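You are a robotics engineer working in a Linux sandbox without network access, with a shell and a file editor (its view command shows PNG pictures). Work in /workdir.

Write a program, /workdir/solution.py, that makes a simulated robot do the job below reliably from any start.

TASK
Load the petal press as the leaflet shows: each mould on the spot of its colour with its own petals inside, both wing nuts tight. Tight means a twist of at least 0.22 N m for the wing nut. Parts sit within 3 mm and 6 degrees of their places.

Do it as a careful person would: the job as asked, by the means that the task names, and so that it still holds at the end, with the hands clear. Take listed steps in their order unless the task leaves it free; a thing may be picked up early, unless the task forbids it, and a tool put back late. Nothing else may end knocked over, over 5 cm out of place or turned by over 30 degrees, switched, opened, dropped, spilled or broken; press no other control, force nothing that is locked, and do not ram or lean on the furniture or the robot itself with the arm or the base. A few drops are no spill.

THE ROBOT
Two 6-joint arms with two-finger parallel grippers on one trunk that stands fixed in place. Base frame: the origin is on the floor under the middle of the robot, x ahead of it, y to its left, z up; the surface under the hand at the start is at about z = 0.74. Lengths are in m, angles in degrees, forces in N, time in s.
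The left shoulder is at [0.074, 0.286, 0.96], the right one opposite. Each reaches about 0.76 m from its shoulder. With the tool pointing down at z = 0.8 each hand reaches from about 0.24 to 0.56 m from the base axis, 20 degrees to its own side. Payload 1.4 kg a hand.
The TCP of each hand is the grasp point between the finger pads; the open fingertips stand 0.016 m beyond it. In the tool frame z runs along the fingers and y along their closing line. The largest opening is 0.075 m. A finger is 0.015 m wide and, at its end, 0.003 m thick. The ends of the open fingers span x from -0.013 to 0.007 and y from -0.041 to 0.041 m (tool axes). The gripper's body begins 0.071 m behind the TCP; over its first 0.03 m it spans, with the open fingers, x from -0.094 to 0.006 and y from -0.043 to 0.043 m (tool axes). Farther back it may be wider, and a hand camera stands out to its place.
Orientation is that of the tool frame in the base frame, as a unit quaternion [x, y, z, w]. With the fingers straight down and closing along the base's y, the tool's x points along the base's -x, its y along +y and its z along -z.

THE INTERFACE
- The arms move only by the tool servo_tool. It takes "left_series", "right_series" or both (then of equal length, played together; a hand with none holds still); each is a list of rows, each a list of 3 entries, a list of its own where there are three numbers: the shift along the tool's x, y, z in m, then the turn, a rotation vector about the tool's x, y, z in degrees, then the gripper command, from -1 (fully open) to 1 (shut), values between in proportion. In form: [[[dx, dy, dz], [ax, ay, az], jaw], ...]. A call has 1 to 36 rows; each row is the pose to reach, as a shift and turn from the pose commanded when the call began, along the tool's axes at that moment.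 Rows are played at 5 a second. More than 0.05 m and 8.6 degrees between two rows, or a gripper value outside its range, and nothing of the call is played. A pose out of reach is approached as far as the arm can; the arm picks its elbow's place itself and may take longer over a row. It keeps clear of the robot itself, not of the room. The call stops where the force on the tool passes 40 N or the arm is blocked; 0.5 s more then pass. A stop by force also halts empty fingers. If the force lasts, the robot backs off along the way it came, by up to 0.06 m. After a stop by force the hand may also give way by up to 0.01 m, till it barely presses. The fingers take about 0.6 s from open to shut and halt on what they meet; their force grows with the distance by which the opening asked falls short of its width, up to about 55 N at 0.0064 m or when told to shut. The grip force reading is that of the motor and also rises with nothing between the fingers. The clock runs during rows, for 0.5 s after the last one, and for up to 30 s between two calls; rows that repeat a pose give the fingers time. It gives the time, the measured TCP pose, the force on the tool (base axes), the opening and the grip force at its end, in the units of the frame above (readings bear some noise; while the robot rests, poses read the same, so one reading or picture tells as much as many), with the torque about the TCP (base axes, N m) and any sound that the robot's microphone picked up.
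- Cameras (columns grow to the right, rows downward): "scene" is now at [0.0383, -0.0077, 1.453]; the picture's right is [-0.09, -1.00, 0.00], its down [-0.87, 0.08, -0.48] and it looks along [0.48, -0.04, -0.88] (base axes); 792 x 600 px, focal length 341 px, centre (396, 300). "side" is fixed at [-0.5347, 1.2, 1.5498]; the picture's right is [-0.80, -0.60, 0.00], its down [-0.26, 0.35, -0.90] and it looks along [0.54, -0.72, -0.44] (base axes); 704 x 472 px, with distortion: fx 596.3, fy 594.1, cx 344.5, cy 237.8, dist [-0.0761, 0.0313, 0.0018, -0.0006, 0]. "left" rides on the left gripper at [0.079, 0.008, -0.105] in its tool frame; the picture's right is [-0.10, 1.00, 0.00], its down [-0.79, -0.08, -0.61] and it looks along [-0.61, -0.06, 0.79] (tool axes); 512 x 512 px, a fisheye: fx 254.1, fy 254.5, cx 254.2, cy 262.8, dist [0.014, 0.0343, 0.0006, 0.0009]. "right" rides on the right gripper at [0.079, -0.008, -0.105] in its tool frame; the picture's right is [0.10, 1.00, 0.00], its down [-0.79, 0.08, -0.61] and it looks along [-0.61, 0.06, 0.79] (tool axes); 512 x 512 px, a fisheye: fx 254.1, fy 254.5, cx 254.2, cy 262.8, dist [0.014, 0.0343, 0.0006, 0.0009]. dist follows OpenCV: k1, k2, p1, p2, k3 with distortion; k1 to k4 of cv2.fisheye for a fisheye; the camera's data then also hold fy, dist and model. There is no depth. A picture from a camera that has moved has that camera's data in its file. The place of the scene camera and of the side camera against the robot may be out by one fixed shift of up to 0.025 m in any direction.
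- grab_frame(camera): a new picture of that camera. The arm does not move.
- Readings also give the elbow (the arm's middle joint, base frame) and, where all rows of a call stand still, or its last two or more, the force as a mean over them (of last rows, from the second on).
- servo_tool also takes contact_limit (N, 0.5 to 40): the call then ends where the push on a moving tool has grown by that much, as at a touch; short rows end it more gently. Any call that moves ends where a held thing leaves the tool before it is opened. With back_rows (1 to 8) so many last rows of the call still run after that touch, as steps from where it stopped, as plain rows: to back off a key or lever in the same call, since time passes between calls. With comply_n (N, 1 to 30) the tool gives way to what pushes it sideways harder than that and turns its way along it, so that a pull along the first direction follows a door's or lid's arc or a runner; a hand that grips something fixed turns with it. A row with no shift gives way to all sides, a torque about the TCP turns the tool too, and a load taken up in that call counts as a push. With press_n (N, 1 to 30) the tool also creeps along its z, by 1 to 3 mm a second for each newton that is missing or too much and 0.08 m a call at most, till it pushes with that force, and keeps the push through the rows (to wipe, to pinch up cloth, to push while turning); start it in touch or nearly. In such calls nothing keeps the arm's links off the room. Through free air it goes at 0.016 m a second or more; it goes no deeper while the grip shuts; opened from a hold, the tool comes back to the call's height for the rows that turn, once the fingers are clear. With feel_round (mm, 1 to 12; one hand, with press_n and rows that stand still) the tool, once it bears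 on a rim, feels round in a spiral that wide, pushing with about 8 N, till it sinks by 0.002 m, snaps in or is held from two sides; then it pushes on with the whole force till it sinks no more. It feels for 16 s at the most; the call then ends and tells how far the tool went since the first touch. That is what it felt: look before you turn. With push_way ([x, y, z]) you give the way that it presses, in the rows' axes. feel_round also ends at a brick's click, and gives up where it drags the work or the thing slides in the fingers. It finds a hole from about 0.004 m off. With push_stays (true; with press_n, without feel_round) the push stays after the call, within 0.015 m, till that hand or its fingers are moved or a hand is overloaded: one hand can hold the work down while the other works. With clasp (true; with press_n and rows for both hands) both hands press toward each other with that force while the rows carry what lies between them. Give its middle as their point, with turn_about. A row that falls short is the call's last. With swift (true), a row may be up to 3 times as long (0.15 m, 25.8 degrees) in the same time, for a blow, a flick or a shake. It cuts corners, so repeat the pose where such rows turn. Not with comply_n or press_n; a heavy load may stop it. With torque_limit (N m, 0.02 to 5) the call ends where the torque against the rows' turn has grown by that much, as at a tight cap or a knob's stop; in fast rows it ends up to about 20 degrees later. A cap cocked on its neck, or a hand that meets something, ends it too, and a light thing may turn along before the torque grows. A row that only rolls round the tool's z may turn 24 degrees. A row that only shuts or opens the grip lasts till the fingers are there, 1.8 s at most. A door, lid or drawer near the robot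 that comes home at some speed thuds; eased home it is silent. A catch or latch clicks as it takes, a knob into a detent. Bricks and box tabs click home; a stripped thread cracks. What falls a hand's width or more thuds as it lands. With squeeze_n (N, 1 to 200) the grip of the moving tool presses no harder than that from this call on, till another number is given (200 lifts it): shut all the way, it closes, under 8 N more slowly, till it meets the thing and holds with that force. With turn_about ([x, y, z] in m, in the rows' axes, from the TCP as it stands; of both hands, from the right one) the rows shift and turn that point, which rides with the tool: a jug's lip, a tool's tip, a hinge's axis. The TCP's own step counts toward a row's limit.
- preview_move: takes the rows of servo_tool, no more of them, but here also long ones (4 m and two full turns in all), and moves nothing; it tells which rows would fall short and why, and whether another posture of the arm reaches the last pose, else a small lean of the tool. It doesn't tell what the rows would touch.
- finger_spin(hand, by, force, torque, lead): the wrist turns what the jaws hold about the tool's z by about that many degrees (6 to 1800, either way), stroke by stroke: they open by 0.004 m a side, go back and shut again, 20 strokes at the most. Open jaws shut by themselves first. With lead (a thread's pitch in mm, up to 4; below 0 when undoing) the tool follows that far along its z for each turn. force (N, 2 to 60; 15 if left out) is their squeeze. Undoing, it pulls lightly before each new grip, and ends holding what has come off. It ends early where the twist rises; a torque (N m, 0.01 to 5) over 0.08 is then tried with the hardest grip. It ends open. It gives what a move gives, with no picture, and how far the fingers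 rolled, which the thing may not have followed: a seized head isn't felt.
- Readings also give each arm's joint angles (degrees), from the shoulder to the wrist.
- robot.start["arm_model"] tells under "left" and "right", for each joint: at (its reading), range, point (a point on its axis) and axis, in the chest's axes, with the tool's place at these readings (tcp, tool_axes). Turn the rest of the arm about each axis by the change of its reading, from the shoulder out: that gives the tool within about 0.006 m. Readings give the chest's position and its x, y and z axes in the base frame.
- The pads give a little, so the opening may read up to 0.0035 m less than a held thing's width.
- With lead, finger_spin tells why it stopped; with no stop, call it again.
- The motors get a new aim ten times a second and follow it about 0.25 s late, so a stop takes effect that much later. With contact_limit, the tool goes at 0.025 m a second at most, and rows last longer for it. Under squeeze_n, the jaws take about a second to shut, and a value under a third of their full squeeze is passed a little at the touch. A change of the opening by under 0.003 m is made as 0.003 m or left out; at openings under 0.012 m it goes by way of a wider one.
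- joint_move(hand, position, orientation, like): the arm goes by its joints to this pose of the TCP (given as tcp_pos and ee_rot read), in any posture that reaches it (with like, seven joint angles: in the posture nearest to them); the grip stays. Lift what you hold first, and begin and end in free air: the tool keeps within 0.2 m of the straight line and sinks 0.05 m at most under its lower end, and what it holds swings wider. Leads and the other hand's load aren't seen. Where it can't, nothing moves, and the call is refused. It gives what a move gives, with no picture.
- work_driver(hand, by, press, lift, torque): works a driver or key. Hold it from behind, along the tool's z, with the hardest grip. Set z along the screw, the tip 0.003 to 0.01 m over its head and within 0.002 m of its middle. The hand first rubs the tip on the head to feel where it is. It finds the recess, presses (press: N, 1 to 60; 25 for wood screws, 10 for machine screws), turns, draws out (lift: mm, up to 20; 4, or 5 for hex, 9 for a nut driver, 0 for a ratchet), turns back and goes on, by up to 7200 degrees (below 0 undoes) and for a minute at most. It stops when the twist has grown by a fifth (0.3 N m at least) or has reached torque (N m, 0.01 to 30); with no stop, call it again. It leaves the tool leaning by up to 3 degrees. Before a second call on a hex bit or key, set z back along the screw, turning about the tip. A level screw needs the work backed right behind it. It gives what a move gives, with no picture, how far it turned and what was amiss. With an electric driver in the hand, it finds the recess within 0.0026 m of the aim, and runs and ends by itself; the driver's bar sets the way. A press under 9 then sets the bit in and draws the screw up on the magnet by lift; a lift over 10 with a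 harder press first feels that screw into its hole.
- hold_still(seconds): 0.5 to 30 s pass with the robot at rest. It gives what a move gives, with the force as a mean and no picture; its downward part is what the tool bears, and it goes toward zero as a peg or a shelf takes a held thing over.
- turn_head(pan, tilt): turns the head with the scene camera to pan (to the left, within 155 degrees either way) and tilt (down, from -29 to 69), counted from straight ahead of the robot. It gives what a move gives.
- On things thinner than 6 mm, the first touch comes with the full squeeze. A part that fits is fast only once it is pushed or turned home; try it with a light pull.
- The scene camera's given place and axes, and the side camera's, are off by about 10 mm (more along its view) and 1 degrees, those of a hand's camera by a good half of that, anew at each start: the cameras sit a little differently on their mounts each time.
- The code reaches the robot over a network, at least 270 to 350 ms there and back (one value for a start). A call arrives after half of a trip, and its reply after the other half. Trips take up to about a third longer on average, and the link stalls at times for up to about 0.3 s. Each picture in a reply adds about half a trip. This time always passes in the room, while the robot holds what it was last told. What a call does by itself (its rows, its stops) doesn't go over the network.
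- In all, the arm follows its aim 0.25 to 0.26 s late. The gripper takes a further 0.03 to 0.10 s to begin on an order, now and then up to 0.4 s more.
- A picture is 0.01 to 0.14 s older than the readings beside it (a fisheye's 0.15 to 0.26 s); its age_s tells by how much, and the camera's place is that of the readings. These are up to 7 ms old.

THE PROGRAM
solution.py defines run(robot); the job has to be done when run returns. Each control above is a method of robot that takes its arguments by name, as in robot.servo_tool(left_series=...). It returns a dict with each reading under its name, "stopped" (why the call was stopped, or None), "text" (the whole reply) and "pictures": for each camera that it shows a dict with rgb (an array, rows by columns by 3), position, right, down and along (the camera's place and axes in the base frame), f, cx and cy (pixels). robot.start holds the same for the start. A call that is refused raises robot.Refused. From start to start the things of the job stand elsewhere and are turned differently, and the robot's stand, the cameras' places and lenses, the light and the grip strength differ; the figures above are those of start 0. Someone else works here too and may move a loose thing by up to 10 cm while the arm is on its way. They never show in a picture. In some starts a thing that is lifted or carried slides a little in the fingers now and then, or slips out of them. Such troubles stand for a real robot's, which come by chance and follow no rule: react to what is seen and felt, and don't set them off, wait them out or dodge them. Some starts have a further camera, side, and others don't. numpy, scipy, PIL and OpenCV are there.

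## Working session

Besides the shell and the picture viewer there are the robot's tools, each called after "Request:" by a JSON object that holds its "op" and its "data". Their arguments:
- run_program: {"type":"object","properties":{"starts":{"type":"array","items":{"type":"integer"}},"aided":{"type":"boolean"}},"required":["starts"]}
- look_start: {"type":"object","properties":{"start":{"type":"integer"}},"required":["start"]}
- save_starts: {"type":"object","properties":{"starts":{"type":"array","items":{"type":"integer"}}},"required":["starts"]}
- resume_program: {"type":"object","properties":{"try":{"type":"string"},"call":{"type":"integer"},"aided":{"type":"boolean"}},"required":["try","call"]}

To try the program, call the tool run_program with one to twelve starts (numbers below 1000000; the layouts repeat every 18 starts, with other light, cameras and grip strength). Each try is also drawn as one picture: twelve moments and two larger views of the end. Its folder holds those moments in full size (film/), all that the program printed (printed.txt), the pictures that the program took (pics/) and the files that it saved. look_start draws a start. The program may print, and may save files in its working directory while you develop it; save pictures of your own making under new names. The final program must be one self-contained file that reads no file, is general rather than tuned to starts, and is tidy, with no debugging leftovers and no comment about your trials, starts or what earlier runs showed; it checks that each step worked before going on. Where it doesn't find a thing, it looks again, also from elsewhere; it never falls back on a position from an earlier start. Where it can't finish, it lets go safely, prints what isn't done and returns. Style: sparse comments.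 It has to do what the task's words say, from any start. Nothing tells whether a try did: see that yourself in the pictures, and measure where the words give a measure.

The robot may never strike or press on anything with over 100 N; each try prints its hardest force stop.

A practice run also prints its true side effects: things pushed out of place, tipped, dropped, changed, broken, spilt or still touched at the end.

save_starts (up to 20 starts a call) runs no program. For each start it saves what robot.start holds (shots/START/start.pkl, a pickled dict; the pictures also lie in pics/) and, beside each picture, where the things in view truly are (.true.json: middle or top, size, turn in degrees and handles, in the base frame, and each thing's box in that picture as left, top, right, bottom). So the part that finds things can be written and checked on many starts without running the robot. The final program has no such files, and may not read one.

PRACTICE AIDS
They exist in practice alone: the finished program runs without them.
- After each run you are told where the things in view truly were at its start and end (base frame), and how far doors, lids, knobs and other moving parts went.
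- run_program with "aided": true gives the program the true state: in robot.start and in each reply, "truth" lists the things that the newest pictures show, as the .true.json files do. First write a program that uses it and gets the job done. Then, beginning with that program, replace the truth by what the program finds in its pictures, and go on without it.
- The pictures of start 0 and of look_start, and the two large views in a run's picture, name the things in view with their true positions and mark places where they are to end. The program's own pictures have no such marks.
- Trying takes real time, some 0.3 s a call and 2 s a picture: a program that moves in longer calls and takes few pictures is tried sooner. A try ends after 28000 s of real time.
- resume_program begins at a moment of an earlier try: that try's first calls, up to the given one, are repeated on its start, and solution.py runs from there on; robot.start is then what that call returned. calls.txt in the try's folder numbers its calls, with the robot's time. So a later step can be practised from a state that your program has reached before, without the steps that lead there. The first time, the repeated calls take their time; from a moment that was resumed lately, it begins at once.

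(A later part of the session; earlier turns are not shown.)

```bash
cd /workdir; cat src/plan.py
```

```text
# ---------------------------------------------------------------- choosing grips and ways

# In mm: the fingertips over a part's foot, its seat over the plate, and where it starts to engage over its seat.
TIP_HEIGHT = {"lower": 7.5, "petal": 0.8, "lid": 3.5, "sleeve": 20.0, "bar": 3.0, "washer": 0.8, "nut": 1.8}
SEAT = {"lower": 0.0, "petal": 12.0, "lid": 19.0, "sleeve": 0.0, "bar": 34.0, "washer": 48.0, "nut": 54.0}
ENTRY = {"lower": 5.0, "petal": 4.0, "lid": 7.8, "sleeve": 68.0, "bar": 34.0, "washer": 20.0, "nut": 14.0}
LEANS = np.radians([-42, -36, -28, -20, -10, 0, 8, 15, 22, 28, 34, 39, 44, 48])
HUB, WINGS = 16.0, 37.5


class Grip:
    """The tool's pose on a part: the fingers close level, and lean about their closing line.
    A rough grip, askew or banked, only serves to fetch a part from an awkward place."""

    def __init__(self, body, lean, turn, width, cost=0.0, centre=(0, 0), askew=0.0, bank=0.0):
        half, tip = (FRONT - BACK) / 2, max(TIP_HEIGHT[body.kind], 0.5 + (width / 2 + 4) * math.sin(abs(bank)))
        overlap = HEIGHT[body.kind] - tip
        R = rot_axis(1, -lean) @ DOWN
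        along = np.clip(2 * half * math.sin(lean) / overlap, -1, 1) * (half - 2.5) - 2.5 * (body.kind == "sleeve")
        G = pose(R, -R @ ((FRONT + BACK) / 2 + along, 0, TIP - overlap / 3) * MM)
        G[2, 3] -= apply(G, TIPS)[:, 2].min()
        place = flat(centre[0] * MM, centre[1] * MM, tip * MM, turn)
        self.pose = place @ pose(rot_axis(2, askew) @ rot_axis(0, bank)) @ G
        slant = askew * (body.kind != "nut")
        self.square = place @ pose(rot_axis(2, askew - slant)) @ G
        self.lean, self.cost, self.rough, self.narrowest = lean, cost, abs(askew) + 2 * abs(bank), width * MM
        self.width = (width / math.cos(slant) / math.cos(bank) + 19 * abs(slant) + overlap * abs(bank)) * MM


class Pinch:
    """A grip on a fallen part: the fingers close along a line through it, given in the room's axes."""
    cost, rough = 0.0, 0.01

    def __init__(self, body, lean, across, point, width):
        ahead = unit(np.cross(UP, across))
        R = np.c_[ahead, across, np.cross(ahead, across)] @ rot_axis(1, -lean)
        G = pose(R, point - R @ ((FRONT + BACK) / 2, 0, TIP - 3) * MM)
        tips = apply(G, grid((FRONT, BACK), (-width / 2 - 4, width / 2 + 4), [TIP]) * MM)
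        self.pose = self.square = inv(body.pose()) @ raised(G, max(0, TABLE + 1.5 * MM - tips[:, 2].min()))
        self.lean, self.width, self.narrowest = lean, width * MM, 0.85 * width * MM


def pinches_of(body):
    lines = [(T @ flat(x * MM, y * MM, 0.6 * HEIGHT[body.kind] * MM, turn), width)
             for T in twins(body, body.pose()) for turn, width, _, (x, y) in holds_of(body)]
    for turn in (math.pi / 2, -math.pi / 2):
        if body.kind == "nut":
            lines.append((body.pose() @ flat(0, 0, 16.5 * MM, turn), WINGS))
        elif body.kind == "sleeve":
            lines.append((body.pose() @ pose(rot_axis(0, turn), body.shape.middle), HEIGHT["sleeve"]))
    return [Pinch(body, lean, unit(T[:3, 1] * (1, 1, body.kind != "nut")), T[:3, 3], width)
            for T, width in lines for lean in LEANS if abs(T[2, 1]) < (0.3 if body.kind in ROUND else 0.72)]


def holds_of(body):
    """Where the fingers may take a part: turn, width, cost and centre."""
    if body.kind in (*ROUND, "nut"):
        return [(0, {"sleeve": 17.5, "washer": 23.2, "nut": HUB}[body.kind], 0, (0, 0))]
    if body.kind == "bar":
        return [(0, 32, abs(x + 15) / 40, (x, 0)) for x in (0, -20, -45)]
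    outline = PETALS[body.paint] if body.kind == "petal" else MOULD
    width, length = np.ptp(outline, axis=0)
    waist = outline[outline[:, 0].argmax(), 1] if body.kind == "petal" else -2
    return [(k * math.pi / 2, *((width, 0.7, (0, waist)) if k % 2 else (length, 0, (0, 0)))) for k in range(4)]


def rough_holds_of(body):
    holds = holds_of(body) + [(math.pi / 2, WINGS, 0, (0, 0))] * (body.kind == "nut")
    skews = (-26, -17, -8, 1, 9, 17, 26) if body.kind in ("lower", "lid", "nut") else (0,)
    banks = {"sleeve": (-24, -12, 12, 24), "washer": (-7, 7), "petal": (), "bar": ()}.get(body.kind, (-9, 0, 9))
    return [(*hold, a * DEG, b * DEG) for hold in holds for a in skews for b in banks
            if abs(a) < 20 or hold[1] in (HUB, 44)]


def twins(body, T, seated=False):
    """The poses that look the same, or serve the same on the press."""
    count = 24 if body.kind in ROUND or (seated and body.kind == "nut") else 2 if body.kind in ("bar", "nut") else 1
    return T @ pose(rot_axis(2, np.arange(count) * 2 * math.pi / count))


def hand_balls():
    """Balls that cover the hand: centres, radii and the finger that each rides on."""
    rows = [(*p, 0.05 * d, side) for side in (1, -1) for d in (0, 4, 9, 16, 27, 42, 60, 80)
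            for p in finger_section(d, side, 0, 3 + d // 16)[0 if d in (0, 27) else 3 + d // 16:]]
    rows += [(-90, side * y, -59, 7, side) for side in (1, -1) for y in (7, 24)]
    rows += [(*p, 11, 0) for p in grid(np.linspace(-86, 0, 6), np.linspace(-38, 38, 5), [-78])]
    rows += [(*p, 11, 0) for p in grid((-86, 0), (-45, 45), [-105])]
    rows += [(*p, 14, 0) for p in grid((70, 92), (-16, 0, 16), (-120, -100))]
    rows = np.array(rows, float)
    return rows[:, :3] * MM, rows[:, 3] * MM, rows[:, 4]


class Room:
    """Distances to everything but one part; the hand comes straight down, so only the gap sideways counts."""
    POINTS, RADII, SIDES = hand_balls()
    WRIST = np.array([(*p, 15) for p in grid((45, 92), (-19, 19), (-19, 32))] + [(0, 0, 0, 42), (0, 0, 74, 48)]) * MM
    FINGER = finger_shape(1)
    AMPLE = 20 * MM
    ROBOT_FRONT = 0.168

    def __init__(self, bench, without=(), floor=TABLE, berth=0.009):
        self.bench, self.floor, self.berth, self.blocks, self.posts = bench, floor, berth, [], np.zeros((0, 4))
        for shape, T in solids(b for b in (*bench.parts, bench.board) if b not in without):
            for _, corners, _ in shape.solids:
                P = apply(T, corners)
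                self.blocks.append((P[:, :2].min(0), P.max(0), ConvexHull(P[:, :2]).equations))
                radius = np.ptp(P[:, :2], axis=0).max() / 2
                if radius < 5 * MM:
                    heights = np.arange(P[:, 2].max(), P[:, 2].min(), -15 * MM)
                    self.posts = np.r_[self.posts, [(*P[:, :2].mean(0), z, radius) for z in heights]]

    def gaps(self, P, radii):
        bench = self.bench
        wall = bench.on_map(P) @ bench.wall[:3] + bench.wall[3] - 6 * MM
        leaflet = bench.from_leaflets(P) - radii
        leaflet = np.maximum(leaflet - self.berth, 0.4 * MM + leaflet / 10) + radii
        gap = np.minimum.reduce([leaflet, wall, P[..., 0] - self.ROBOT_FRONT])
        low = P[..., 2] - radii
        gap[low < self.floor] = -0.05
        least, most = P.reshape(-1, 3).min(0) - 0.03, P.reshape(-1, 3).max(0) + 0.03
        for lo, hi, sides in self.blocks:
            if (hi > least).all() and (lo < most[:2]).all():
                near = (low < hi[2]) & (abs(P[..., :2] - (lo + hi[:2]) / 2) < (hi[:2] - lo) / 2 + 0.03).all(-1)
                gap[near] = np.minimum(gap[near], (P[near][:, :2] @ sides[:, :2].T + sides[:, 2]).max(-1))
        return np.minimum((gap - radii).min(-1), self.AMPLE)

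    def hand(self, arm, T, opening):
        half = (np.zeros(len(T)) + opening)[:, None] / 2
        P = self.POINTS + (half * self.SIDES)[..., None] * (0, 1, 0)
        P = np.concatenate([apply_each(T, P), apply_each(arm.chain.wrist(T), self.WRIST[:, :3])], 1)
        posts = apply_each(inv(T), self.posts[:, :3])
        posts[..., 1] = abs(posts[..., 1]) - half
        return np.minimum(self.gaps(P, np.r_[self.RADII, self.WRIST[:, 3]]),
                          (self.FINGER.gap(posts) - self.posts[:, 3]).min(1, initial=self.AMPLE))

    def part(self, body, T):
        return self.gaps(apply_each(T, body.shape.rows[::4, :3]) + 0.2 * MM * UP, 0.0)

    def laden(self, arm, T):
        if arm.holding is None:
            return self.hand(arm, T, max(arm.width, arm.opening))
        return np.minimum(self.hand(arm, T, arm.width), self.part(arm.holding, T @ arm.holding.local))


def paced(path):
    """The same way in steps small enough for the soft joints to keep to it."""
    rows = np.r_[0, np.cumsum((abs(np.diff(path, axis=0)) / np.radians([2.4, 2, 3.5, 4, 5, 7])).max(1))]
    steps = np.linspace(0, rows[-1], int(rows[-1]) + 2)[1:]
    return list(np.transpose([np.interp(steps, rows, joint) for joint in np.transpose(path)]))


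def route(bench, arm, T):
    """Joint poses that lead to T as low and as straight as is safe."""
    q0, q1 = arm.ready if arm.parked else arm.q, arm.near(T)
    start = arm.pose(q=q0)
    n = int(max(norm((T - start)[:3, 3]) / 0.035, norm(untwist(inv(start) @ T)[3:]) / 0.13, abs(q1 - q0)[5] / 0.2))
    arc = np.linspace(0, math.pi, 3 * n + 3)
    shares = (1 - np.cos(arc)) / 2
    line = np.array([pose(arm.pose(q=q0 + s * (q1 - q0))[:3, :3], (start + s * (T - start))[:3, 3]) for s in shares])
    narrow, wide = (Room(bench, [arm.holding], TABLE + 0.015 * (n > 1), berth) for berth in (-0.005, 0.02))
    dip, lifts, ways = 0.034 if norm((T - start)[:2, 3]) > 0.06 else 0.018, np.arange(0, 0.14, 0.009), []
    for bulge in (0, -0.03, 0.03, -0.06, 0.06, -0.1, -0.15):
        way = shifted(line, np.outer(np.minimum(1, 1.25 * np.sin(arc)), (bulge, 0, 0)))
        gap = narrow.laden(arm, np.concatenate([raised(way, h - dip) for h in lifts]))
        merit = gap.reshape(len(lifts), -1) - 0.02 * lifts[:, None]
        z = maximum_filter1d(way[:, 2, 3] + lifts[merit.argmax(0)], 3)
        way[:, 2, 3] = np.minimum(np.maximum.accumulate(z), np.maximum.accumulate(z[::-1])[::-1])
        path = [arm.near(P, 4 * DEG) for P in way]
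        lack = wide.AMPLE - wide.laden(arm, np.array([raised(arm.pose(q=q), -6 * MM) for q in path]))
        ways.append((norm(lack ** 2) / wide.AMPLE + 0.02 * abs(bulge), path))
        if lack.max() < 2 * MM or n == 0:
            break
    return [arm.ready] * arm.parked + paced([q0, *min(ways, key=lambda w: w[0])[1], q1])


def best_of(costs):
    return np.unravel_index(costs.argmin(), costs.shape)


Move = namedtuple("Move", "cost body arm grip start end final")


class Planner:
    DETOUR = 3.0

    def __init__(self, bench, body, failures=(), holds=None):
        self.bench, self.body, self.room = bench, body, Room(bench, [body])
        self.failures = [move for move in failures if move.body is body]
        self.use([Grip(body, lean, *hold) for hold in holds or holds_of(body) for lean in LEANS])

    def use(self, grips):
        self.grips, self.G = grips, np.array([g.pose for g in grips])
        self.widths, self.leans, self.extra, self.rough = np.transpose(
            [(g.width, g.lean, g.cost, g.rough) for g in grips])

    def costs(self, arm, poses, seating=False, check=True):
        """The cost of each grip (columns) on the part at each pose (rows)."""
        T = poses[:, None] @ self.G
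        rise = (ENTRY[self.body.kind] * seating + 6) * MM
        q, margin = arm.solve(T)
        margin = np.minimum(margin, arm.solve(shifted(T, rise * UP))[1])
        lean = np.where(self.leans > 0, self.leans, -0.8 * self.leans) / DEG
        cost = (lean / (20 if seating else 30)) ** 2 + (5 * DEG / np.maximum(margin, DEG)) ** 2
        cost += (14 / np.maximum(q[..., 2] / DEG - 20, 1)) ** 2
        cost += np.where(self.rough > 0, np.inf if seating else 2 + 6 * self.rough, seating * self.extra)
        for move in self.failures:
            cost += (move.arm is arm) * np.exp(-4 * np.square(self.G - move.grip.pose).sum((1, 2)))
        cost[margin < 2 * DEG] = np.inf
        i, k = np.nonzero(cost < np.inf)
        if check and len(i):
            spares = [3] if seating else [9] if self.body.parent is None else [9, 0]
            sunken = self.body.kind == "petal" and (seating or self.body.parent is not None)
            T = raised(T[i, k], (6 if sunken else 2.5) * MM)
            gap = np.min([self.room.hand(arm, T, self.widths[k] + s * MM) for s in spares], 0)
            cost[i, k] += np.where(gap > 0.3 * MM, 8 * MM / (0.5 * MM + np.maximum(gap, 0)), np.inf)
        return cost

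    def spots(self):
        """Free level places on the table, for a change of grip or of hand."""
        P = grid(np.arange(0.24, 0.58, 0.02), np.arange(-0.48, 0.45, 0.02), [TABLE + 0.5 * MM])
        reach = min(norm(self.body.shape.corners[:, :2]).max(), 0.035)
        free = self.bench.from_edge[cell_of(self.bench.on_map(P))] > reach + 8 * MM
        P = P[free & (self.room.gaps(P[:, None] + at(np.r_[circle(reach), circle(reach / 2)], 0), 0.0) > 4 * MM)]
        return pose(rot_axis(2, np.arange(12) * math.pi / 6), P[:, None] * (1, 1, 0) + TABLE * UP)

    def both(self, poses, **options):
        return np.array([self.costs(arm, poses, **options) for arm in self.bench.arms])

    def plan(self, seat):
        """The best move to the seat, or else to a place from which the seat is easier to reach."""
        if self.body.fallen():
            return self.righting()
        body, starts, ends = self.body, twins(self.body, self.body.pose()), twins(self.body, seat, True)
        picks = self.both(starts)
        if picks.min() > 5:
            self.use(self.grips + [Grip(body, lean, *hold) for hold in rough_holds_of(body) for lean in LEANS])
            picks = self.both(starts)
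        places = self.both(ends, seating=True)
        if body.kind == "nut":
            places = np.max([np.roll(places, k, 1) for k in range(5)], 0)
        starts, picks = starts[picks.argmin(1)], picks.min(1)
        ends, places = ends[places.argmin(1)], places.min(1)
        a, k = best_of(picks + places)
        move = Move(picks[a, k] + places[a, k], body, self.bench.arms[a], self.grips[k], starts[a, k], ends[a, k], True)
        if move.cost > picks.min() + places.min() + self.DETOUR + 1:
            keep = np.union1d(np.argsort(picks.min(0))[:24], np.argsort(places.min(0))[:16])
            self.use([self.grips[k] for k in keep])
            move = self.detour(starts[:, keep], picks[:, keep], places[:, keep], move)
        return move

    def detour(self, starts, picks, places, best):
        spots = self.spots().reshape(-1, 4, 4)
        if not len(spots):
            return best
        rough = self.both(spots, check=False)
        put, take = ((rough + c[:, None]).min((0, 2)) for c in (picks, places))
        alike, again = min(12, len(twins(self.body, spots[0]))), places.min() + 3 * self.DETOUR
        take = np.tile(take.reshape(len(spots) // 12, alike, -1).min(1), alike).ravel()
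        hope = put + np.minimum(take, again) + self.DETOUR
        for n in np.argsort(hope)[[k * (k + 6) // 4 for k in range(40) if k * (k + 6) // 4 < len(hope)]]:
            if hope[n] + 1 >= best.cost:
                break
            if self.room.part(self.body, spots[n, None])[0] < 4 * MM:
                continue
            costs = self.both(twins(self.body, spots[n]))
            a, k = best_of(picks + costs[:, 0])
            cost = picks[a, k] + costs[a, 0, k] + min((places + costs.min(1)).min(), again) + self.DETOUR
            if cost < best.cost:
                best = Move(cost, self.body, self.bench.arms[a], self.grips[k], starts[a, k], spots[n], False)
        return best

    def righting(self):
        """The best move that sets a fallen part on its foot, or else on its side, or else somewhere more open."""
        body, start, spots = self.body, self.body.pose(), self.spots()
        self.use(pinches_of(body))
        picks, spots = self.both(start[None]), spots[::len(spots) // 40 + 1].reshape(-1, 4, 4)
        axis, angle = unit(np.cross(start[2, :3], UP)), tilt_of(start)
        tilts = [axis * a * DEG for a in (0, 8, 15, 24, 32)[:3 if body.kind == "sleeve" else 5]]
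        tilts += [(0, math.pi / 2, 0), (0, -math.pi / 2, 0)] * (angle > 140 * DEG) + [axis * angle] * (angle > 70 * DEG)
        best, onward = Move(np.inf, body, None, None, start, start, False), np.inf
        for tilt in tilts:
            if len(spots) and best.cost > picks.min() + 4 + 20 * norm(tilt):
                ends = spots @ resting(body.shape, tilt)
                costs = self.both(ends) + 20 * norm(tilt)
                if norm(tilt) < 45 * DEG:
                    onward = np.minimum(onward, costs.min((0, 1)))
                else:
                    costs += np.minimum(costs + onward, 80).min((0, 2), keepdims=True)
                costs += picks + 5 * norm((ends - start)[:, None, :3, 3])
                a, n, k = best_of(costs)
                if costs[a, n, k] < best.cost:
                    best = Move(costs[a, n, k], body, self.bench.arms[a], self.grips[k], start, ends[n], False)
        return best

    def sweep(self):
        """The arm, the lean and the span of headings in which a nut on its stud can best be turned."""
        headings = np.radians(np.arange(-180, 181, 5))
        poses = pose(rot_axis(2, headings), self.body.pose()[:3, 3])
        runs = np.array([self.costs(arm, poses) < 6 for arm in self.bench.arms], int)
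        for i in range(1, len(headings)):
            runs[:, i] *= runs[:, i - 1] + 1
        a, i, k = best_of(25 * abs(self.leans - 15 * DEG) - np.minimum(runs, 39) - 0.01 * runs)
        if runs[a, i, k] < 12:
            raise Trouble("found no way to turn " + self.body.name)
        spare = max(0, runs[a, i, k] - 39) * 2.5 * DEG
        return self.bench.arms[a], self.leans[k], headings[i - runs[a, i, k] + 1] + spare, headings[i] - spare
```

```bash
cd /workdir; cat src/view.py src/world.py
```

```text
def shade(normal):
    return 0.62 + 0.38 * np.clip(normal[:, 2:], -0.3, 1)


def hue(colour):
    c = np.log(np.asarray(colour, np.float32) + 8)
    return c[..., 0] - c[..., 1], c[..., 1] - c[..., 2], c[..., 0] * 0.4 + c[..., 1] * 0.6


def likeness(colour, paint):
    """Whether colours could be these paints in any light, from 0 to 1; shadows are warmer."""
    seen, wanted = hue(colour), hue(COLOURS[paint])
    slack = np.where(SHINY[paint] | (paint == PAINT["hole"]), 9, 0.24 + 0.2 * np.hypot(*wanted[:2])).astype(np.float32)
    off = (np.square(seen[0] - wanted[0] - 0.03) + np.square(seen[1] - wanted[1] - 0.05)) / slack ** 2
    return 1 / (1 + off * off * off)


def sample(image, uv):
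    flat_uv = np.ascontiguousarray(uv, np.float32).reshape(len(uv), -1, 2)
    out = cv2.remap(image, flat_uv, None, cv2.INTER_LINEAR, borderMode=cv2.BORDER_REPLICATE)
    return out.reshape(uv.shape[:-1] + image.shape[2:])


def cast(eye, points, things):
    """First solid on each ray from the eye: its range as a share of the point's, its paint and its normal."""
    d = points - eye
    n = len(d)
    reach, paint, normal = np.full(n, np.inf), np.full(n, PAINT["wood"]), np.tile(UP, (n, 1))
    centres = np.concatenate([apply(T, s.centres) for s, T in things]) - eye
    radii = np.concatenate([s.radii for s, _ in things])
    along = unit(d) @ centres.T
    ray, solid = np.nonzero(((centres ** 2).sum(1) - along ** 2 < radii ** 2) & (along > -radii))
    if not len(ray):
        return reach, paint, normal
    N = np.concatenate([s.planes[..., :3] @ T[:3, :3].T for s, T in things]).astype(np.float32)
    height = np.concatenate([s.planes @ np.r_[apply(inv(T), eye), 1] for s, T in things]).astype(np.float32)
    rate = (N[solid] @ d[ray, :, None].astype(np.float32))[..., 0] + np.float32(1e-12)
    t = -height[solid] / rate
    enter = np.where(rate < 0, t, 0)
    face, first = enter.argmax(1), enter.max(1)
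    hits = np.nonzero((first > 0) & (first < np.where(rate > 0, t, np.inf).min(1)))[0]
    hits = hits[np.argsort(-first[hits])]
    reach[ray[hits]] = first[hits]
    paint[ray[hits]] = np.concatenate([s.paints for s, _ in things])[solid[hits]]
    normal[ray[hits]] = N[solid[hits], face[hits]]
    return reach, paint, normal


class Edges:
    """Visible edge samples: owner, place and direction on the owner, and a filter matched to the colour step."""

    def __init__(self, **fields):
        self.__dict__.update(fields)

    def __len__(self):
        return len(self.owner)

    def __getitem__(self, keep):
        return Edges(**{k: v[keep] for k, v in self.__dict__.items()})


class View:
    DIMMEST, GREY, SWELL = 0.4, 150, 8.0

    def __init__(self, picture):
        self.lens = Lens(picture)
        self.pose = camera_pose(picture)
        self.image = cv2.GaussianBlur(picture["rgb"].astype(np.float32), (0, 0), 0.6)
        self.balance()

    def balance(self):
        """Scales the colours so that the table top has its standard colour."""
        w, h = self.lens.size
        uv = np.stack(np.meshgrid(np.arange(4, w, 6), np.arange(4, h, 6)), -1).reshape(-1, 2)
        c = self.image[uv[:, 1], uv[:, 0]] + 1
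        P = self.on_plane(uv, TABLE)
        rg, gb = np.log(c[:, 0] / c[:, 1]), np.log(c[:, 1] / c[:, 2])
        wood = (c[:, 0] > 80) & (rg > 0.04) & (rg < 0.4) & (gb > 0.18) & (gb < 0.75)
        wood &= (abs(P[:, 0] - 0.45) < 0.25) & (abs(P[:, 1]) < 0.8)
        if wood.sum() > 30:
            self.image *= COLOURS[PAINT["wood"]] / np.median(c[wood], 0)

    def pixels(self, P):
        return self.lens.project(apply(inv(self.pose), P))

    def has_paint(self, P, paint):
        return likeness(sample(self.image, self.pixels(P[None]))[0], PAINT[paint]) > 0.5

    def on_plane(self, uv, z):
        d = self.lens.rays(uv) @ self.pose[:3, :3].T
        return self.pose[:3, 3] + d * (z - self.pose[2, 3]) / np.minimum(d[..., 2:], -1e-3)

    def edges(self, things, others=(), spacing=4.0):
        eye = self.pose[:3, 3]
        parts = []
        for i, (shape, T) in enumerate(things):
            rows = shape.rows
            sight = apply(inv(T), eye) - rows[:, :3]
            scale = self.lens.f[0] / norm(sight)
            sight = unit(sight)
            one, two = (rows[:, 6:9] * sight).sum(1) > 0, (rows[:, 12:15] * sight).sum(1) > 0
            across = np.cross(rows[:, 3:6], sight)
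            dense = shape.STEP * scale * norm(across) / spacing
            keep = np.where(rows[:, 20] > 0, one ^ two, one | two) & (shape.rank < dense)
            rows, one, two = rows[keep], one[keep], two[keep]
            across = unit(across[keep]) * scale[keep, None]
            rows[~one, 6:20] = rows[~one][:, [*range(12, 18), *range(6, 12), 19, 18]]
            width, width2 = (rows[:, 9:12] * across).sum(1), (rows[:, 15:18] * across).sum(1)
            both = one & two
            thin = np.where(both, np.minimum(abs(width), abs(width2)), abs(width)) < 2.5
            thin &= rows[:, 20] == 0
            D = rows[:, 3:6] * np.sign(width)[:, None]
            N1, N2 = rows[:, 6:9] @ T[:3, :3].T, rows[:, 12:15] @ T[:3, :3].T
            part = np.c_[np.full(len(rows), i), rows[:, :3], D, apply(T, rows[:, :3]), N1, N2, rows[:, 18:20],
                         both, thin]
            parts.append(part[~(both & thin)])
        A = np.concatenate(parts)
        A = A[self.lens.shows(self.pixels(A[:, 7:10])) & (A[:, 9] > TABLE - 3 * MM)]
        P, N1, N2, both = A[:, 7:10], A[:, 10:13], A[:, 13:16], A[:, 18] > 0
        reach, behind, normal = cast(eye, P + 0.3 * MM * unit(N1 + N2), [*things, *others])
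        inner, outer = A[:, 16].astype(int), np.where(both, A[:, 17], behind).astype(int)
        a, b = COLOURS[inner] * shade(N1), COLOURS[outer] * shade(np.where(both[:, None], N2, normal))
        spread = 900 * np.eye(3) + 0.04 * (a[:, :, None] * a[:, None] + b[:, :, None] * b[:, None])
        by_hue = VIVID[inner] & (inner != outer)
        spread[by_hue] += 0.3 * ((b[:, :, None] * b[:, None])[by_hue] + self.GREY ** 2)
        match = np.linalg.solve(spread, (b - a)[..., None])[..., 0]
        match /= np.maximum((match * (b - a)).sum(1), 1e-9)[:, None]
        shiny = SHINY[inner] | SHINY[outer]
        foot = ~both & (N2[:, 2] < -0.7) & ((P[:, 2] < TABLE + 2 * MM) | (reach < 1.02))
        weight = np.where(A[:, 19] > 0, 0.4, 1) * np.where(foot, 0.4, 1) * np.where(inner == outer, 0.6, 1)
        light, dark = a.sum(1) ** 2, b.sum(1) ** 2
        found = Edges(glare=0.25 * (light - dark) / (light + dark) * ~shiny,
                      owner=A[:, 0].astype(int), P=A[:, 1:4], D=A[:, 4:7], match=match.astype(np.float32),
                      shiny=shiny, weight=weight, inner=inner, outer=outer, level=(a + b).sum(1).astype(np.float32))
        return found[(reach > 1) & (shiny | (norm(b - a) > 25))]

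    def place(self, edges, poses):
        """World points, pixels, image normals, and the shift along each normal per unit of world shift."""
        T = np.asarray(poses)[edges.owner]
        P = np.einsum("nij,nj->ni", T[:, :3, :3], edges.P) + T[:, :3, 3]
        uv, J = self.lens.slopes(apply(inv(self.pose), P))
        J = J @ self.pose[:3, :3].T
        t = unit(np.einsum("nij,nj->ni", J, np.einsum("nij,nj->ni", T[:, :3, :3], edges.D)))
        return P, uv, np.c_[t[:, 1], -t[:, 0]], J

    def response(self, edges, uv, normal, span):
        """How much the picture looks like each expected step, every half pixel along its normal."""
        s = np.arange(-span - 2, span + 1.01, 0.5)
        c = sample(self.image, uv[:, None] + s[None, :, None] * normal[:, None])
        own, c = likeness(c[:, :-6], edges.inner[:, None]), c[:, 2:]
        step = c[:, 4:] - c[:, :-4]
        r = 1.5 * (step @ edges.match[:, :, None])[..., 0]
        r[edges.shiny] = norm(step[edges.shiny]) / 70
        return s[4:-2], r / np.clip((c[:, 4:] + c[:, :-4]).sum(-1) / edges.level[:, None], self.DIMMEST, 1), own

    def peaks(self, edges, uv, normal, span, count=4):
        s, r, own = self.response(edges, uv, normal, span)
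        a, b, c = r[:, :-4], r[:, 2:-2], r[:, 4:]
        top = (b > r[:, 1:-3]) & (b >= r[:, 3:-1]) & (b > 0.2)
        where = s[2:-2] + np.clip(0.5 * (a - c) / np.minimum(a - 2 * b + c, -1e-6), -0.5, 0.5)
        where -= edges.glare[:, None]
        strength = np.where(top, np.minimum(b, 0.8) / 0.8 * own[:, 2:-2], 0)
        best = np.argsort(-strength * (1 - 0.3 * abs(where) / span), 1)[:, :count]
        return np.take_along_axis(where, best, 1), np.take_along_axis(strength, best, 1)

    def contrast(self, edges, uv, normal, gap=1.8):
        """How well each sample fits at pixels uv (trials x samples x 2), from 0 to 1."""
        a, b = sample(self.image, uv - gap * normal), sample(self.image, uv + gap * normal)
        r = np.einsum("hnc,nc->hn", b - a, edges.match)
        r[:, edges.shiny] = norm((b - a)[:, edges.shiny]) / 70
        r /= np.clip(np.einsum("hnc->hn", a + b) / edges.level, self.DIMMEST, 1)
        return np.clip(r, 0, 0.8) / 0.8 * (likeness(a, edges.inner) if self.lens.k is not None else 1)

    def sweep(self, edges, poses, about, trials, gap=1.8):
        """Mean fit for each small trial twist of the things about a point."""
        P, uv, normal, J = self.place(edges, poses)
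        G = np.concatenate([J, np.cross((P - about)[:, None], J)], 2).astype(np.float32)
        moved = uv.astype(np.float32) + (trials.astype(np.float32) @ G.reshape(-1, 6).T).reshape(len(trials), -1, 2)
        return self.contrast(edges, moved, normal.astype(np.float32), gap) @ edges.weight / edges.weight.sum()

    def fit(self, edges, model, links, info, x, windows=(3, 2, 1.4, 1, 0.8, 0.7)):
        """Robust edge fit. model(x) gives the camera's and the things' poses, links their twists per unit of x.
        Each outline may swell or shrink a little, as blur and glare make it do."""
        for stage in (windows[:3], windows[3:]):
            self.pose, poses = model(x)
            P, uv, normal, J = self.place(edges, poses)
            where, strength = self.peaks(edges, uv, normal, 2 * stage[0] + 1)
            g = np.einsum("ni,nij->nj", normal, J)
            G = np.c_[g, np.cross(P - self.pose[:3, 3], g)]
            groups = []
            for i in np.unique(edges.owner):
                B = links[i + 1].copy()
                B[:3] += np.cross(B[3:].T, self.pose[:3, 3] - poses[i][:3, 3]).T
                groups.append((edges.owner == i, B - links[0]))
            moved, outline = np.zeros(len(edges)), edges.inner != edges.outer
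            for window in stage:
                like = strength * np.exp(-0.5 * ((where - moved[:, None]) / window) ** 2)
                total = like.sum(1) + 1e-9
                target = (like * where).sum(1) / total
                w = edges.weight * total / (total + 0.25) / max(window, 0.8) ** 2
                H, b = info.copy(), -info @ x
                swell = w * outline / (np.bincount(edges.owner, w * outline)[edges.owner] + self.SWELL)
                for m, B in groups:
                    GW = G[m].T * w[m]
                    GW -= np.outer(GW @ outline[m], swell[m])
                    H += B.T @ (GW @ G[m]) @ B
                    b += B.T @ (GW @ target[m])
                step = np.linalg.solve(H, b)
                for m, B in groups:
                    moved[m] = G[m] @ (B @ step)
                    moved[m] += outline[m] * np.clip(swell[m] @ (target - moved)[m], -0.6, 0.6)
            x = x + step
        self.pose = model(x)[0]
        return x, H, (strength * (abs(where - moved[:, None]) < 1.0)).max(1) > 0.35


def grid(*axes):
    return np.stack(np.meshgrid(*axes, indexing="ij"), -1).reshape(-1, len(axes))


def span(limit, step):
    n = int(math.ceil(limit / step - 0.3))
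    return np.arange(-n, n + 1) * step


# ---------------------------------------------------------------- what is where: one Kalman filter

def lever(link, start, end):
    link = link.copy()
    link[:3] += np.cross(link[3:].T, end - start).T
    return link


def sigmas(xy, z, tilt, yaw):
    return np.array([xy * MM, xy * MM, z * MM, tilt * DEG, tilt * DEG, yaw * DEG])


class Body:
    """A rigid thing whose pose is estimated against its parent: the room, the press or a hand."""

    def __init__(self, world, name, kind=None, shape=None, paint=None):
        self.world, self.name, self.kind, self.shape, self.paint = world, name, kind, shape, paint
        self.at = world.claim(self, 6)
        self.parent, self.local, self.seat = None, np.eye(4), None
        self.known = self.sure = False
        self.seen, self.support = 0, 0.0

    def put(self, T, sigma, parent=None):
        self.local = T if parent is None else inv(parent.pose()) @ T
        self.parent, self.known, self.seat = parent, True, None
        self.world.reset(self.at, sigma)

    def yaw_doubt(self, rim):
        """The turn in degrees that shifts the rim by so many millimetres."""
        return 0.01 if self.kind in ROUND else rim * MM / self.shape.radius / DEG

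    def move(self, T):
        self.local = twist(untwist(self.local @ inv(self.pose()) @ T))

    def forget(self):
        self.local, self.parent, self.known, self.seat = self.pose(), None, False, None

    def hang(self, parent):
        """Changes the parent, and keeps the pose and all that is known about it."""
        T, L = self.pose(), self.link()
        if parent is not None:
            L -= lever(parent.link(), parent.pose()[:3, 3], T[:3, 3])
        F = np.eye(len(self.world.P))
        F[self.at] = np.kron(np.eye(2), T[:3, :3].T) @ L
        self.world.P = F @ self.world.P @ F.T
        self.local, self.parent = T if parent is None else inv(parent.pose()) @ T, parent

    def doubt(self, shifts, turns, about):
        """Allows for shifts, and turns about a point, of about these sizes in the room's axes."""
        T, turns = self.pose(), np.reshape(turns, (-1, 3))
        V = np.r_[np.c_[shifts, np.zeros_like(shifts)], np.c_[np.cross(turns, T[:3, 3] - about), turns]]
        V = V @ np.kron(np.eye(2), T[:3, :3])
        self.world.P[np.ix_(self.at, self.at)] += V.T @ V

    def pose(self, x=None):
        T = self.local if x is None else self.local @ twist(x[self.at])
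        return T if self.parent is None else self.parent.pose(x) @ T

    def link(self):
        T = self.pose()
        if self.parent is None:
            L = np.zeros((6, len(self.world.P)))
        else:
            L = lever(self.parent.link(), self.parent.pose()[:3, 3], T[:3, 3])
        L[:3, self.at[:3]] = L[3:, self.at[3:]] = T[:3, :3]
        return L

    def absorb(self, x):
        self.local = twist(untwist(self.local @ twist(x[self.at])))

    def fallen(self):
        return tilt_of(self.pose()) > (2 if self.kind == "bar" else 9) * DEG

    def missed(self):
        return self.seen >= 12 and self.support < 0.42

    def gone(self):
        return self.seen >= (20 if self.seat is None else 50) and self.support < 0.18


class World:
    NOISE = 3.0

    def __init__(self):
        self.nodes, self.P = [], np.zeros((0, 0))

    def claim(self, node, size):
        self.nodes.append(node)
        self.P = np.pad(self.P, (0, size))
        index = np.arange(len(self.P) - size, len(self.P))
        self.reset(index, 1e-5)
        return index

    def reset(self, index, sigma):
        self.fade(index, 0.0, sigma)

    def fade(self, index, keep, sigma):
        self.P[index] *= keep
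        self.P[:, index] *= keep
        self.P[index, index] += (1 - keep ** 2) * np.square(sigma)

    def loosen(self, index, sigma):
        self.P[index, index] += np.square(sigma)

    def absorb(self, x, P):
        for node in self.nodes:
            node.absorb(x)
        self.P = (P + P.T) / 2


class Match:
    """Brings the modelled edges onto one picture; x is the correction of the world found so far."""

    def __init__(self, world, view, camera, bodies, screens=()):
        self.world, self.view, self.camera, self.bodies, self.screens = world, view, camera, bodies, screens
        self.x = np.zeros(len(world.P))
        self.P = world.P.copy()

    def model(self, x, bodies):
        return self.camera.pose(x), [b.pose(x) for b in bodies]

    def edges(self, bodies, spacing):
        self.view.pose = self.camera.pose(self.x)
        others = [(b.shape, b.pose(self.x)) for b in self.bodies if b not in bodies]
        others += [(shape, node.pose(self.x)) for shape, node in self.screens if node not in bodies]
        return self.view.edges([(b.shape, b.pose(self.x)) for b in bodies], others, spacing)

    def search(self, bodies, spacing, least=1.2, rounds=4):
        """Tries a grid along the most uncertain directions, as long as these shift the edges by pixels."""
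        for _ in range(rounds):
            edges = self.edges(bodies, spacing)
            if len(edges) < 8:
                return
            plain = (edges.inner != edges.outer) & ~edges.shiny
            edges = edges[plain] if plain.sum() > 40 else edges
            edges = edges[::len(edges) // 160 + 1]
            eye, poses = self.model(self.x, bodies)
            P, uv, normal, J = self.view.place(edges, poses)
            eye, own = eye[:3, 3], self.camera.link()
            links = np.array([lever(b.link(), T[:3, 3], eye) - own for b, T in zip(bodies, poses)])
            G = (np.concatenate([J, np.cross((P - eye)[:, None], J)], 2) @ links[edges.owner]).reshape(-1, len(self.x))
            root = np.linalg.cholesky(self.P)
            M = G @ root
            size, way = np.linalg.eigh(M.T @ M / len(edges))
            size, way = np.sqrt(size[-3:]), root @ way[:, -3:]
            if size[-1] < least:
                return
            step = max(1.5, (np.prod(6.5 * size + 2) / 2500) ** (1 / 3))
            trials = grid(*[span(3.2, step / s) for s in size])
            moved = (uv + (trials @ (G @ way).T).reshape(len(trials), -1, 2)).astype(np.float32)
            fits = self.view.contrast(edges, moved, normal.astype(np.float32), max(1.8, 0.9 * step))
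            score = fits @ edges.weight / edges.weight.sum() - 0.006 * (trials ** 2).sum(1)
            self.x = self.x + way @ trials[score.argmax()]
            self.P = self.P - way * (size ** 2 / (size ** 2 + (0.65 * step) ** 2)) @ way.T

    def fit(self, bodies, spacing=4.0, windows=(3, 2, 1.4, 1, 0.8, 0.7)):
        """Returns the share of the edge samples that the picture confirms."""
        edges = self.edges(bodies, spacing)
        for b in bodies:
            b.seen, b.support = 0, 0.0
        if len(edges) < 6:
            return 0.0
        links = [node.link() for node in (self.camera, *bodies)]
        self.x, H, good = self.view.fit(edges, lambda x: self.model(x, bodies), links,
                                        np.linalg.inv(self.world.P) * World.NOISE, self.x, windows)
        self.P = np.linalg.inv(H) * World.NOISE
        for i in np.unique(edges.owner):
            mine = edges.owner == i
            bodies[i].seen, bodies[i].support = mine.sum(), np.average(good[mine], weights=edges.weight[mine])
        return np.average(good, weights=edges.weight)
```

```bash
cd /workdir; cat an80.py; cat an85.py; cat src/find.py | sed -n 1,222p; cat src/x2.py src/devtail.py build.sh; cat runs/023_start13008/printed.txt | head -30
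```

```text
from lv import *
import dev
def fpic(run,name):
    p=json.load(open(f'runs/{run}/pics/{name}.json'));p['rgb']=cv2.imread(f'runs/{run}/pics/{name}.png')[:,:,::-1].copy();return p
def explored(run):
    L,R,B,maps=opening('020_start102');R.pic=fpic(run,'005_scene');n=dev.note;dev.note=lambda *a:None;B.explore();dev.note=n;return R,B
if __name__=='__main__':
    ims=[]
    R,B=explored('023_start13008')
    for b in B.parts: 
        if b.kind in('base','sleeve','nut'): print(b.name,b.known,show(b.pose()))
    Bs=[B]
    for run,n in (('020_start102',441),('017_start48',538)):
        L,R2,B2,maps=opening(run);state(L,B2,maps,n+1);Bs.append(B2)
        print(run,[(b.name,show(b.pose()),(B2.on_map(b.pose()[:3,3])/MM).round()) for b in B2.parts if b.kind in('base','sleeve','nut')])
    for X in Bs:
        m=np.dstack([(X.from_tall<=0)*200,X.whole_table*120,(X.from_edge<=0)*100]).astype('uint8')
        for b in X.parts:
            if b.known and b.kind in('sleeve','nut'): i,j=cell_of(X.on_map(b.pose()[:3,3]));cv2.circle(m,(int(j),int(i)),4,(255,255,255),1)
        ims.append(cv2.resize(m[::-1,::-1][50:250,350:650],None,fx=2,fy=2,interpolation=0))
    for n in('009_right','012_right','015_right'): ims.append(cv2.resize(cv2.imread(f'runs/023_start13008/pics/{n}.png')[:341],(600,400)))
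    mont(ims,'a.png',3,1,flip=False)
from lv import *
for run in runs('017')+runs('019')+runs('020'):
    L,R,B,maps=opening(run);plans={}
    for n,l in notes(run,'PLAN'):
        for b in B.parts:
            if 'PLAN '+b.name in l: plans.setdefault(b,n)
    state(L,B,maps,22);P0={b:B.on_map(b.pose()[:3,3]) for b in B.parts if b.known};worst={};last=max(plans.values())
    for n in range(30,last,12):
        state(L,B,maps,n)
        for b in P0:
            if n<plans.get(b,last):
                d=norm(B.on_map(b.pose()[:3,3])-P0[b])/MM if b.known else 999
                if d>worst.get(b.name,(5,))[0]: worst[b.name]=(round(d),n)
    print(run,worst)


# ---------------------------------------------------------------- finding parts anywhere on the table

CELL = 2 * MM
CORNER = np.array([0.12, -0.78])
CELLS = (350, 730)
LEAST = {"petal": 0.44, "sleeve": 0.65, "washer": 0.62, "nut": 0.65}
Found = namedtuple("Found", "score pose")


def likeliest(matches):
    return max(matches, key=lambda found: found.score, default=Found(0.0, None))


def resting(shape, tilt):
    """A part turned by a rotation vector, with its middle over the origin and its lowest point level with it."""
    T = pose(rot(tilt))
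    return shifted(T, -np.r_[apply(T, shape.middle)[:2], apply(T, shape.corners)[:, 2].min()])


def tumbles(body):
    """The tilts in which a part may come to rest after a fall, as rotation vectors in its own axes."""
    propped = [(0, 0), *circle(18, n=8), *circle(36, n=8), *circle(77, n=4)]
    flipped = [(180, 0), *circle(154, n=8)]
    tilts = {"lower": propped + flipped, "lid": propped + flipped, "petal": propped + list(circle(55, n=8)),
             "sleeve": [(0, 0), (90, 0)], "washer": [(0, 0), (20, 0), (40, 0), (60, 0)],
             "bar": grid((-25, 0, 25), (-6, -3, 0, 3, 6)), "nut": [(0, 0), (90, 0), (120, 0), *circle(20, n=4)]}
    rolled = [(89, 15, -15), (89, -15, 15)] * (body.kind == "nut")
    return np.radians([*at(tilts[body.kind], 0), *rolled])


def cell_of(P):
    index = np.clip(np.rint((P[..., :2] - CORNER) / CELL).astype(int), 0, np.array(CELLS) - 1)
    return index[..., 0], index[..., 1]


def disc(radius):
    return cv2.getStructuringElement(cv2.MORPH_ELLIPSE, (2 * round(radius / CELL) + 1,) * 2)


def opened(mask, radius):
    return cv2.morphologyEx(mask.astype(np.uint8), cv2.MORPH_OPEN, disc(radius)) > 0


def distance_from(mask):
    return cv2.distanceTransform((~mask).astype(np.uint8), cv2.DIST_L2, 5) * CELL


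def solids(bodies):
    return [(b.shape, b.pose()) for b in bodies if b.known]


def in_view(view, shape, T, others):
    """The share of a part that is in the picture and not behind other things."""
    P = apply(T, shape.rows[::5, :3])
    free = view.lens.shows(view.pixels(P))
    if others:
        free &= cast(view.pose[:3, 3], P, others)[0] > 0.998
    return free.mean()


def probes(body):
    """Groups of (points on the part in mm, paint, weight) that tell it from its surroundings; the first is central."""
    centre, paint = np.zeros((1, 2)), body.paint
    rim = np.r_[MOULD, (MOULD + np.roll(MOULD, 1, 0)) / 2]
    if body.kind == "base":
        spots = [(centre + (PITCH * (k - 1.5), 0), colour, 0.2) for k, colour in enumerate(PAIRS)]
        return [(centre, paint, 0.0), (grid((-136, -110, -50, 0, 50, 110, 136), (-35, 35)), paint, 1), *spots]
    if body.kind == "bar":
        return [(centre + (STUD, 0), "hole", 0.5), (centre - (STUD, 0), "hole", 0.5),
                (grid((-136, -110, -70, -25, 25, 70, 110, 136), (-8, 8)), "wood", 1)]
    if body.kind == "lid":
        return [(centre, paint, -0.3), (rim * 0.75, paint, 1), (rim * 1.4, paint, -0.7), (centre, PAIRS[paint], 0.3)]
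    if body.kind == "lower":
        return [(centre, paint, 0.1), (rim * 0.75, paint, 1), (rim * 1.4, paint, -0.7),
                (circle(4, 0, 3, 4), PAIRS[paint], -1)]
    if body.kind == "petal":
        return [(centre, paint, 0.1), (PETALS[paint] * 0.8, paint, 1), (PETALS[paint] * 1.5, paint, -0.7)]
    inside, outside = {"sleeve": (5, 27), "washer": (8, 19), "nut": (6, 27)}[body.kind]
    return [(centre, paint, 0.0), (circle(inside, n=8), paint, 1), (circle(outside, n=12), paint, -1),
            (circle(outside, n=12), "wood", 0.3)]


class Top:
    """A picture laid flat at some height over the table."""

    def __init__(self, view, level=TABLE + 12 * MM):
        self.view, self.level, self.eye, self.maps = view, level, view.pose[:3, 3].copy(), {}
        P = at(grid(*map(np.arange, CELLS)) * CELL + CORNER, self.level).reshape(*CELLS, 3)
        uv = view.lens.project(apply(inv(view.pose), P).astype(np.float32))
        self.points, self.shown = P, view.lens.shows(uv)
        self.hue = hue(sample(view.image, uv))

    def like(self, paint):
        if paint not in self.maps:
            light = self.hue[2]
            if paint == "hole":
                ring = disc(10 * MM) - np.pad(disc(8 * MM), 1)
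                value = cv2.dilate(np.clip((cv2.erode(light, ring) - light) / 0.7, 0, 1), disc(6 * MM))
            elif paint == "black":
                value = np.clip((math.log(105) - light) / 0.3, 0, 1) * (1 - self.like("brass") * (light > math.log(70)))
            else:
                wanted, wood = hue(PAINTS[paint]), hue(PAINTS["wood"])
                apart = math.hypot(wanted[0] - wood[0], wanted[1] - wood[1])
                off = np.hypot(self.hue[0] - wanted[0], self.hue[1] - wanted[1]) / max(0.16, 0.45 * apart)
                dim = (light - wanted[2]) / (0.75 if paint == "brass" else 0.55)
                value = 1 / (1 + np.square(np.square(off)) + np.square(np.square(dim)))
            self.maps[paint] = (value * self.shown).astype(np.float32)
        return self.maps[paint]

    def moved(self, P, z):
        """Points slid along their lines of sight to a height."""
        return self.eye + (P - self.eye) * (z - self.eye[2]) / (P[..., 2:] - self.eye[2])

    def covered(self, things):
        mask = np.zeros(CELLS, np.uint8)
        for shape, T in things:
            for _, corners, _ in shape.solids:
                P = apply(T, corners)
                if P[:, 2].max() < self.eye[2] - 0.01:
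                    outline = np.stack(cell_of(self.moved(P, self.level))[::-1], -1)
                    cv2.fillConvexPoly(mask, cv2.convexHull(outline.astype(np.int32)), 1)
        return mask > 0

    def guesses(self, body, area, count):
        groups = probes(body)
        first = cv2.blur(self.like(groups[0][1]), ({"bar": 11, "lid": 19}.get(body.kind, 7),) * 2) * area
        if body.kind == "bar":
            first *= first >= cv2.dilate(first, disc(10 * MM))
        else:
            first[1::2] = first[:, 1::2] = 0
        seeds = np.argwhere(first > 0.25)
        turns = {"base": 120, "bar": 360, "lid": 12, "lower": 12, "petal": 24}.get(body.kind, 1)
        yaws = np.arange(turns) * 2 * math.pi / turns
        R = rot_axis(2, yaws)[:, :2, :2]
        pad = 140
        flat_seeds = (seeds + pad) @ (CELLS[1] + 2 * pad, 1)
        score = np.zeros((len(seeds), turns), np.float32)
        for points, paint, weight in groups:
            like = np.pad(self.like(paint), pad).ravel()
            for p in (points - groups[0][0]) * MM / CELL:
                offset = np.rint(R @ p).astype(int) @ (CELLS[1] + 2 * pad, 1)
                score += weight / len(points) * like[flat_seeds[:, None] + offset]
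        found = []
        while len(found) < count and score.size and score.max() > 0.25:
            i, k = np.unravel_index(score.argmax(), score.shape)
            xy = seeds[i] * CELL + CORNER - R[k] @ groups[0][0][0] * MM
            found.append((score[i, k] / sum(max(g[2], 0) for g in groups), np.r_[xy, self.level], yaws[k]))
            score[norm(seeds - seeds[i]) * CELL < 24 * MM] = 0
        return [f for f in found if f[0] > found[0][0] - 0.3]

    def floors(self, P, others, ground):
        reach = cast(self.eye, P[None], others)[0][0] if others else np.inf
        under = self.eye[2] + (P - self.eye)[2] * reach
        return [ground] + [under] * (TABLE < float(under) < TABLE + 0.07)

    def rated(self, body, found, colour, others):
        shown = min(1, in_view(self.view, body.shape, found.pose, others) + 0.15)
        return Found((0.7 * found.score + 0.3 * colour) * shown, found.pose)

    def find(self, body, area, others, ground):
        """Matches of a part that lies level, on the ground or on other things."""
        for colour, P, yaw in self.guesses(body, area, 4):
            for floor in self.floors(P, others, ground):
                x, y, _ = self.moved(P, floor + HEIGHT[body.kind] * MM * (0.5 if body.kind == "sleeve" else 0.8))
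                yield self.rated(body, best_turn(self.view, body, flat(x, y, floor, yaw), others), colour, others)

    def find_fallen(self, body, area, others):
        """Matches of a part that is propped up, on its side or upside down."""
        shape, turns = body.shape, 1 if body.kind == "bar" else 8
        for colour, P, yaw in self.guesses(body, area, 2):
            rough = []
            for floor, k, tilt in product(self.floors(P, others, TABLE), range(turns), tumbles(body)):
                T = flat(0, 0, floor, yaw + k * math.pi / 4) @ resting(shape, tilt)
                middle = apply(T, shape.middle)
                T = shifted(T, self.moved(P, middle[2]) - middle)
                rough.append(snap(self.view, shape, T, others, 9 * MM, 2.8 * turns * DEG))
            level = likeliest(found for found in rough if tilt_of(found.pose) < DEG)
            for _, T in sorted(rough, key=lambda found: -found.score - (found is level))[:9]:
                score, T = snap_freely(self.view, shape, T, others)
                if body.kind == "lid" and T[2, 2] < 0 and not self.view.has_paint(T[:3, 3], body.paint):
                    continue
                yield self.rated(body, Found(score - 0.06 * min(tilt_of(T), 1), T), (colour + score) / 2, others)


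def snap(view, shape, T, others, reach, swing):
    """Slides a part and turns it about the vertical until its edges meet the picture's."""
    pixel = max(norm(view.pose[:3, 3] - T[:3, 3]), 0.09) / view.lens.f[0]
    score = 0.0
    for step in (max(1.6 * pixel, reach / 4), 0.6 * pixel):
        edges = view.edges([(shape, T)], others, np.clip(shape.radius / pixel / 9, 1, 10))
        if len(edges) < 10:
            return Found(0.0, T)
        turn, middle = max(step / shape.radius, swing / 4), apply(T, shape.middle)
        trials = grid(span(reach, step), span(reach, step), [0], [0], [0], span(swing, turn))
        fits = view.sweep(edges, [T], middle, trials, max(1.2, 0.9 * step / pixel))
        score, x = fits.max(), trials[fits.argmax()]
        T = shifted(turned(T, middle, x[5]), x[:3])
        reach, swing = min(reach, step), min(swing, turn)
    return Found(score, T)


def snap_freely(view, shape, T, others):
    """Also lets the part rise and tilt; the score is the share of its edges that the picture confirms."""
    eye, info = view.pose, np.diag(World.NOISE / sigmas(4, 4, 10, 10) ** 2)
    for widest in (5, 3):
        edges = view.edges([(shape, T)], others, 3)
        if len(edges) < 10:
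            return Found(0.0, T)
        links, windows = [np.zeros((6, 6)), np.kron(np.eye(2), T[:3, :3])], widest * 0.76 ** np.arange(6)
        x, _, good = view.fit(edges, lambda x: (eye, [T @ twist(x)]), links, info, np.zeros(6), windows)
        T = T @ twist(x)
    return Found(np.average(good, weights=edges.weight), T)


def best_turn(view, body, T, others):
    turns, swing = {"base": (1, 3), "bar": (1, 1.5), "lid": (8, 22), "lower": (8, 22), "petal": (6, 25),
                    "nut": (6, 15)}.get(body.kind, (1, 0))
    period, reach = math.pi if body.kind == "nut" else 2 * math.pi, 7 * MM * (body.seat is None)
    return likeliest(snap(view, body.shape, T @ flat(0, 0, 0, period * k / turns), others, reach, swing * DEG)
                     for k in range(turns))
def main(job):
    global CAP
    CAP=4000;job.PATIENCE=10
    job.work()
    builtins.print(job.undone()[:3],'t',round(LOG.t))

cv2.setNumThreads(0)
class Cap(BaseException): pass
class Logged:
    def __init__(s,r): s.r=r;s.start=r.start;s.Refused=r.Refused;s.n=0;s.t=0;s.f=open('log.pkl','wb');s.txt=open('notes.txt','w');s.bench=None;s.maps=False;s.put(dict(call='start',reply=dict(r.start)))
    def put(s,e): pickle.dump(dict(e,n=s.n),s.f);s.f.flush()
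    def __getattr__(s,name):
        def call(**k):
            if s.t>CAP: raise Cap('time cap')
            B=s.bench;st=pickle.dumps(snapshot(B))
            if not s.maps and B.mapped is not None: s.maps=True;s.put(dict(call='maps',maps={a:getattr(B,a) for a in('table','whole_table','from_edge','from_tall','wall','mapped')}))
            try: r=getattr(s.r,name)(**k)
            except s.Refused as e: note('REFUSED',name,e);raise
            s.n+=1;s.t=r.get('t',s.t);e=dict(r)
            e['pictures']={c:dict(p,rgb=cv2.imencode('.png',p['rgb'],[cv2.IMWRITE_PNG_COMPRESSION,1])[1]) for c,p in (r.get('pictures') or {}).items()}
            s.put(dict(call=name,args=k,reply=e,state=st))
            extra=[l for l in r['text'].split('\n') if not l.startswith(('t:','left_','right_','chest','head pan','left joints allow','right joints allow'))]
            if extra and name!='grab_frame': note('TEXT',name,extra)
            return r
        return call
LOG=None;CAP=2400
def note(*a): print('%d t%.0f'%(LOG.n,LOG.t),*[round(float(x),2) if isinstance(x,(float,np.floating)) else np.array(x) if isinstance(x,tuple) else x for x in a],file=LOG.txt,flush=True)
def record(*a): pass
import builtins
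def print(*a,**k):
    if 'file' in k: builtins.print(*a,**k)
    else:
        note('PRINT',*a)
        if isinstance(a[0],Exception) and not isinstance(a[0],Trouble): note('BUG',traceback.format_exc());builtins.print('BUG',repr(a[0])[:150])
def run(robot):
    global LOG
    LOG=Logged(robot);t0=time.time();job=Job(LOG);LOG.bench=job.bench
    try: main(job)
    except (Exception,Cap): note(traceback.format_exc());builtins.print(traceback.format_exc()[-600:])
    builtins.print('real',round(time.time()-t0),'cpu',round(time.process_time()),'calls',LOG.n)
def main(job): job.work()
#!/bin/bash
cd /workdir/src
M="kin.py cam.py shape.py view.py parts.py world.py find.py arm.py bench.py plan.py job.py"
cat devhead.py $M snap.py devtail.py "$@" > ../solution.py
python -c "import ast;ast.parse(open('/workdir/solution.py').read())"
blue lower mould is not as it was
found no way to fit sleeve 2
found no way to fit sleeve 2
found no way to fit sleeve 2
found no way to fit sleeve 2
found no way to fit sleeve 2
found no way to fit sleeve 2
found no way to fit sleeve 2
found no way to fit sleeve 2
found no way to fit sleeve 2
found no way to fit sleeve 2
found no way to fit sleeve 2
found no way to fit sleeve 2
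found no way to fit sleeve 2
found no way to fit sleeve 2
Not done: sleeve 2 is not fitted; clamp bar is not fitted; washer 1 is not fitted; washer 2 is not fitted; nut 1 is not fitted; nut 2 is not fitted; nut 1 is not tight; nut 2 is not tight
```

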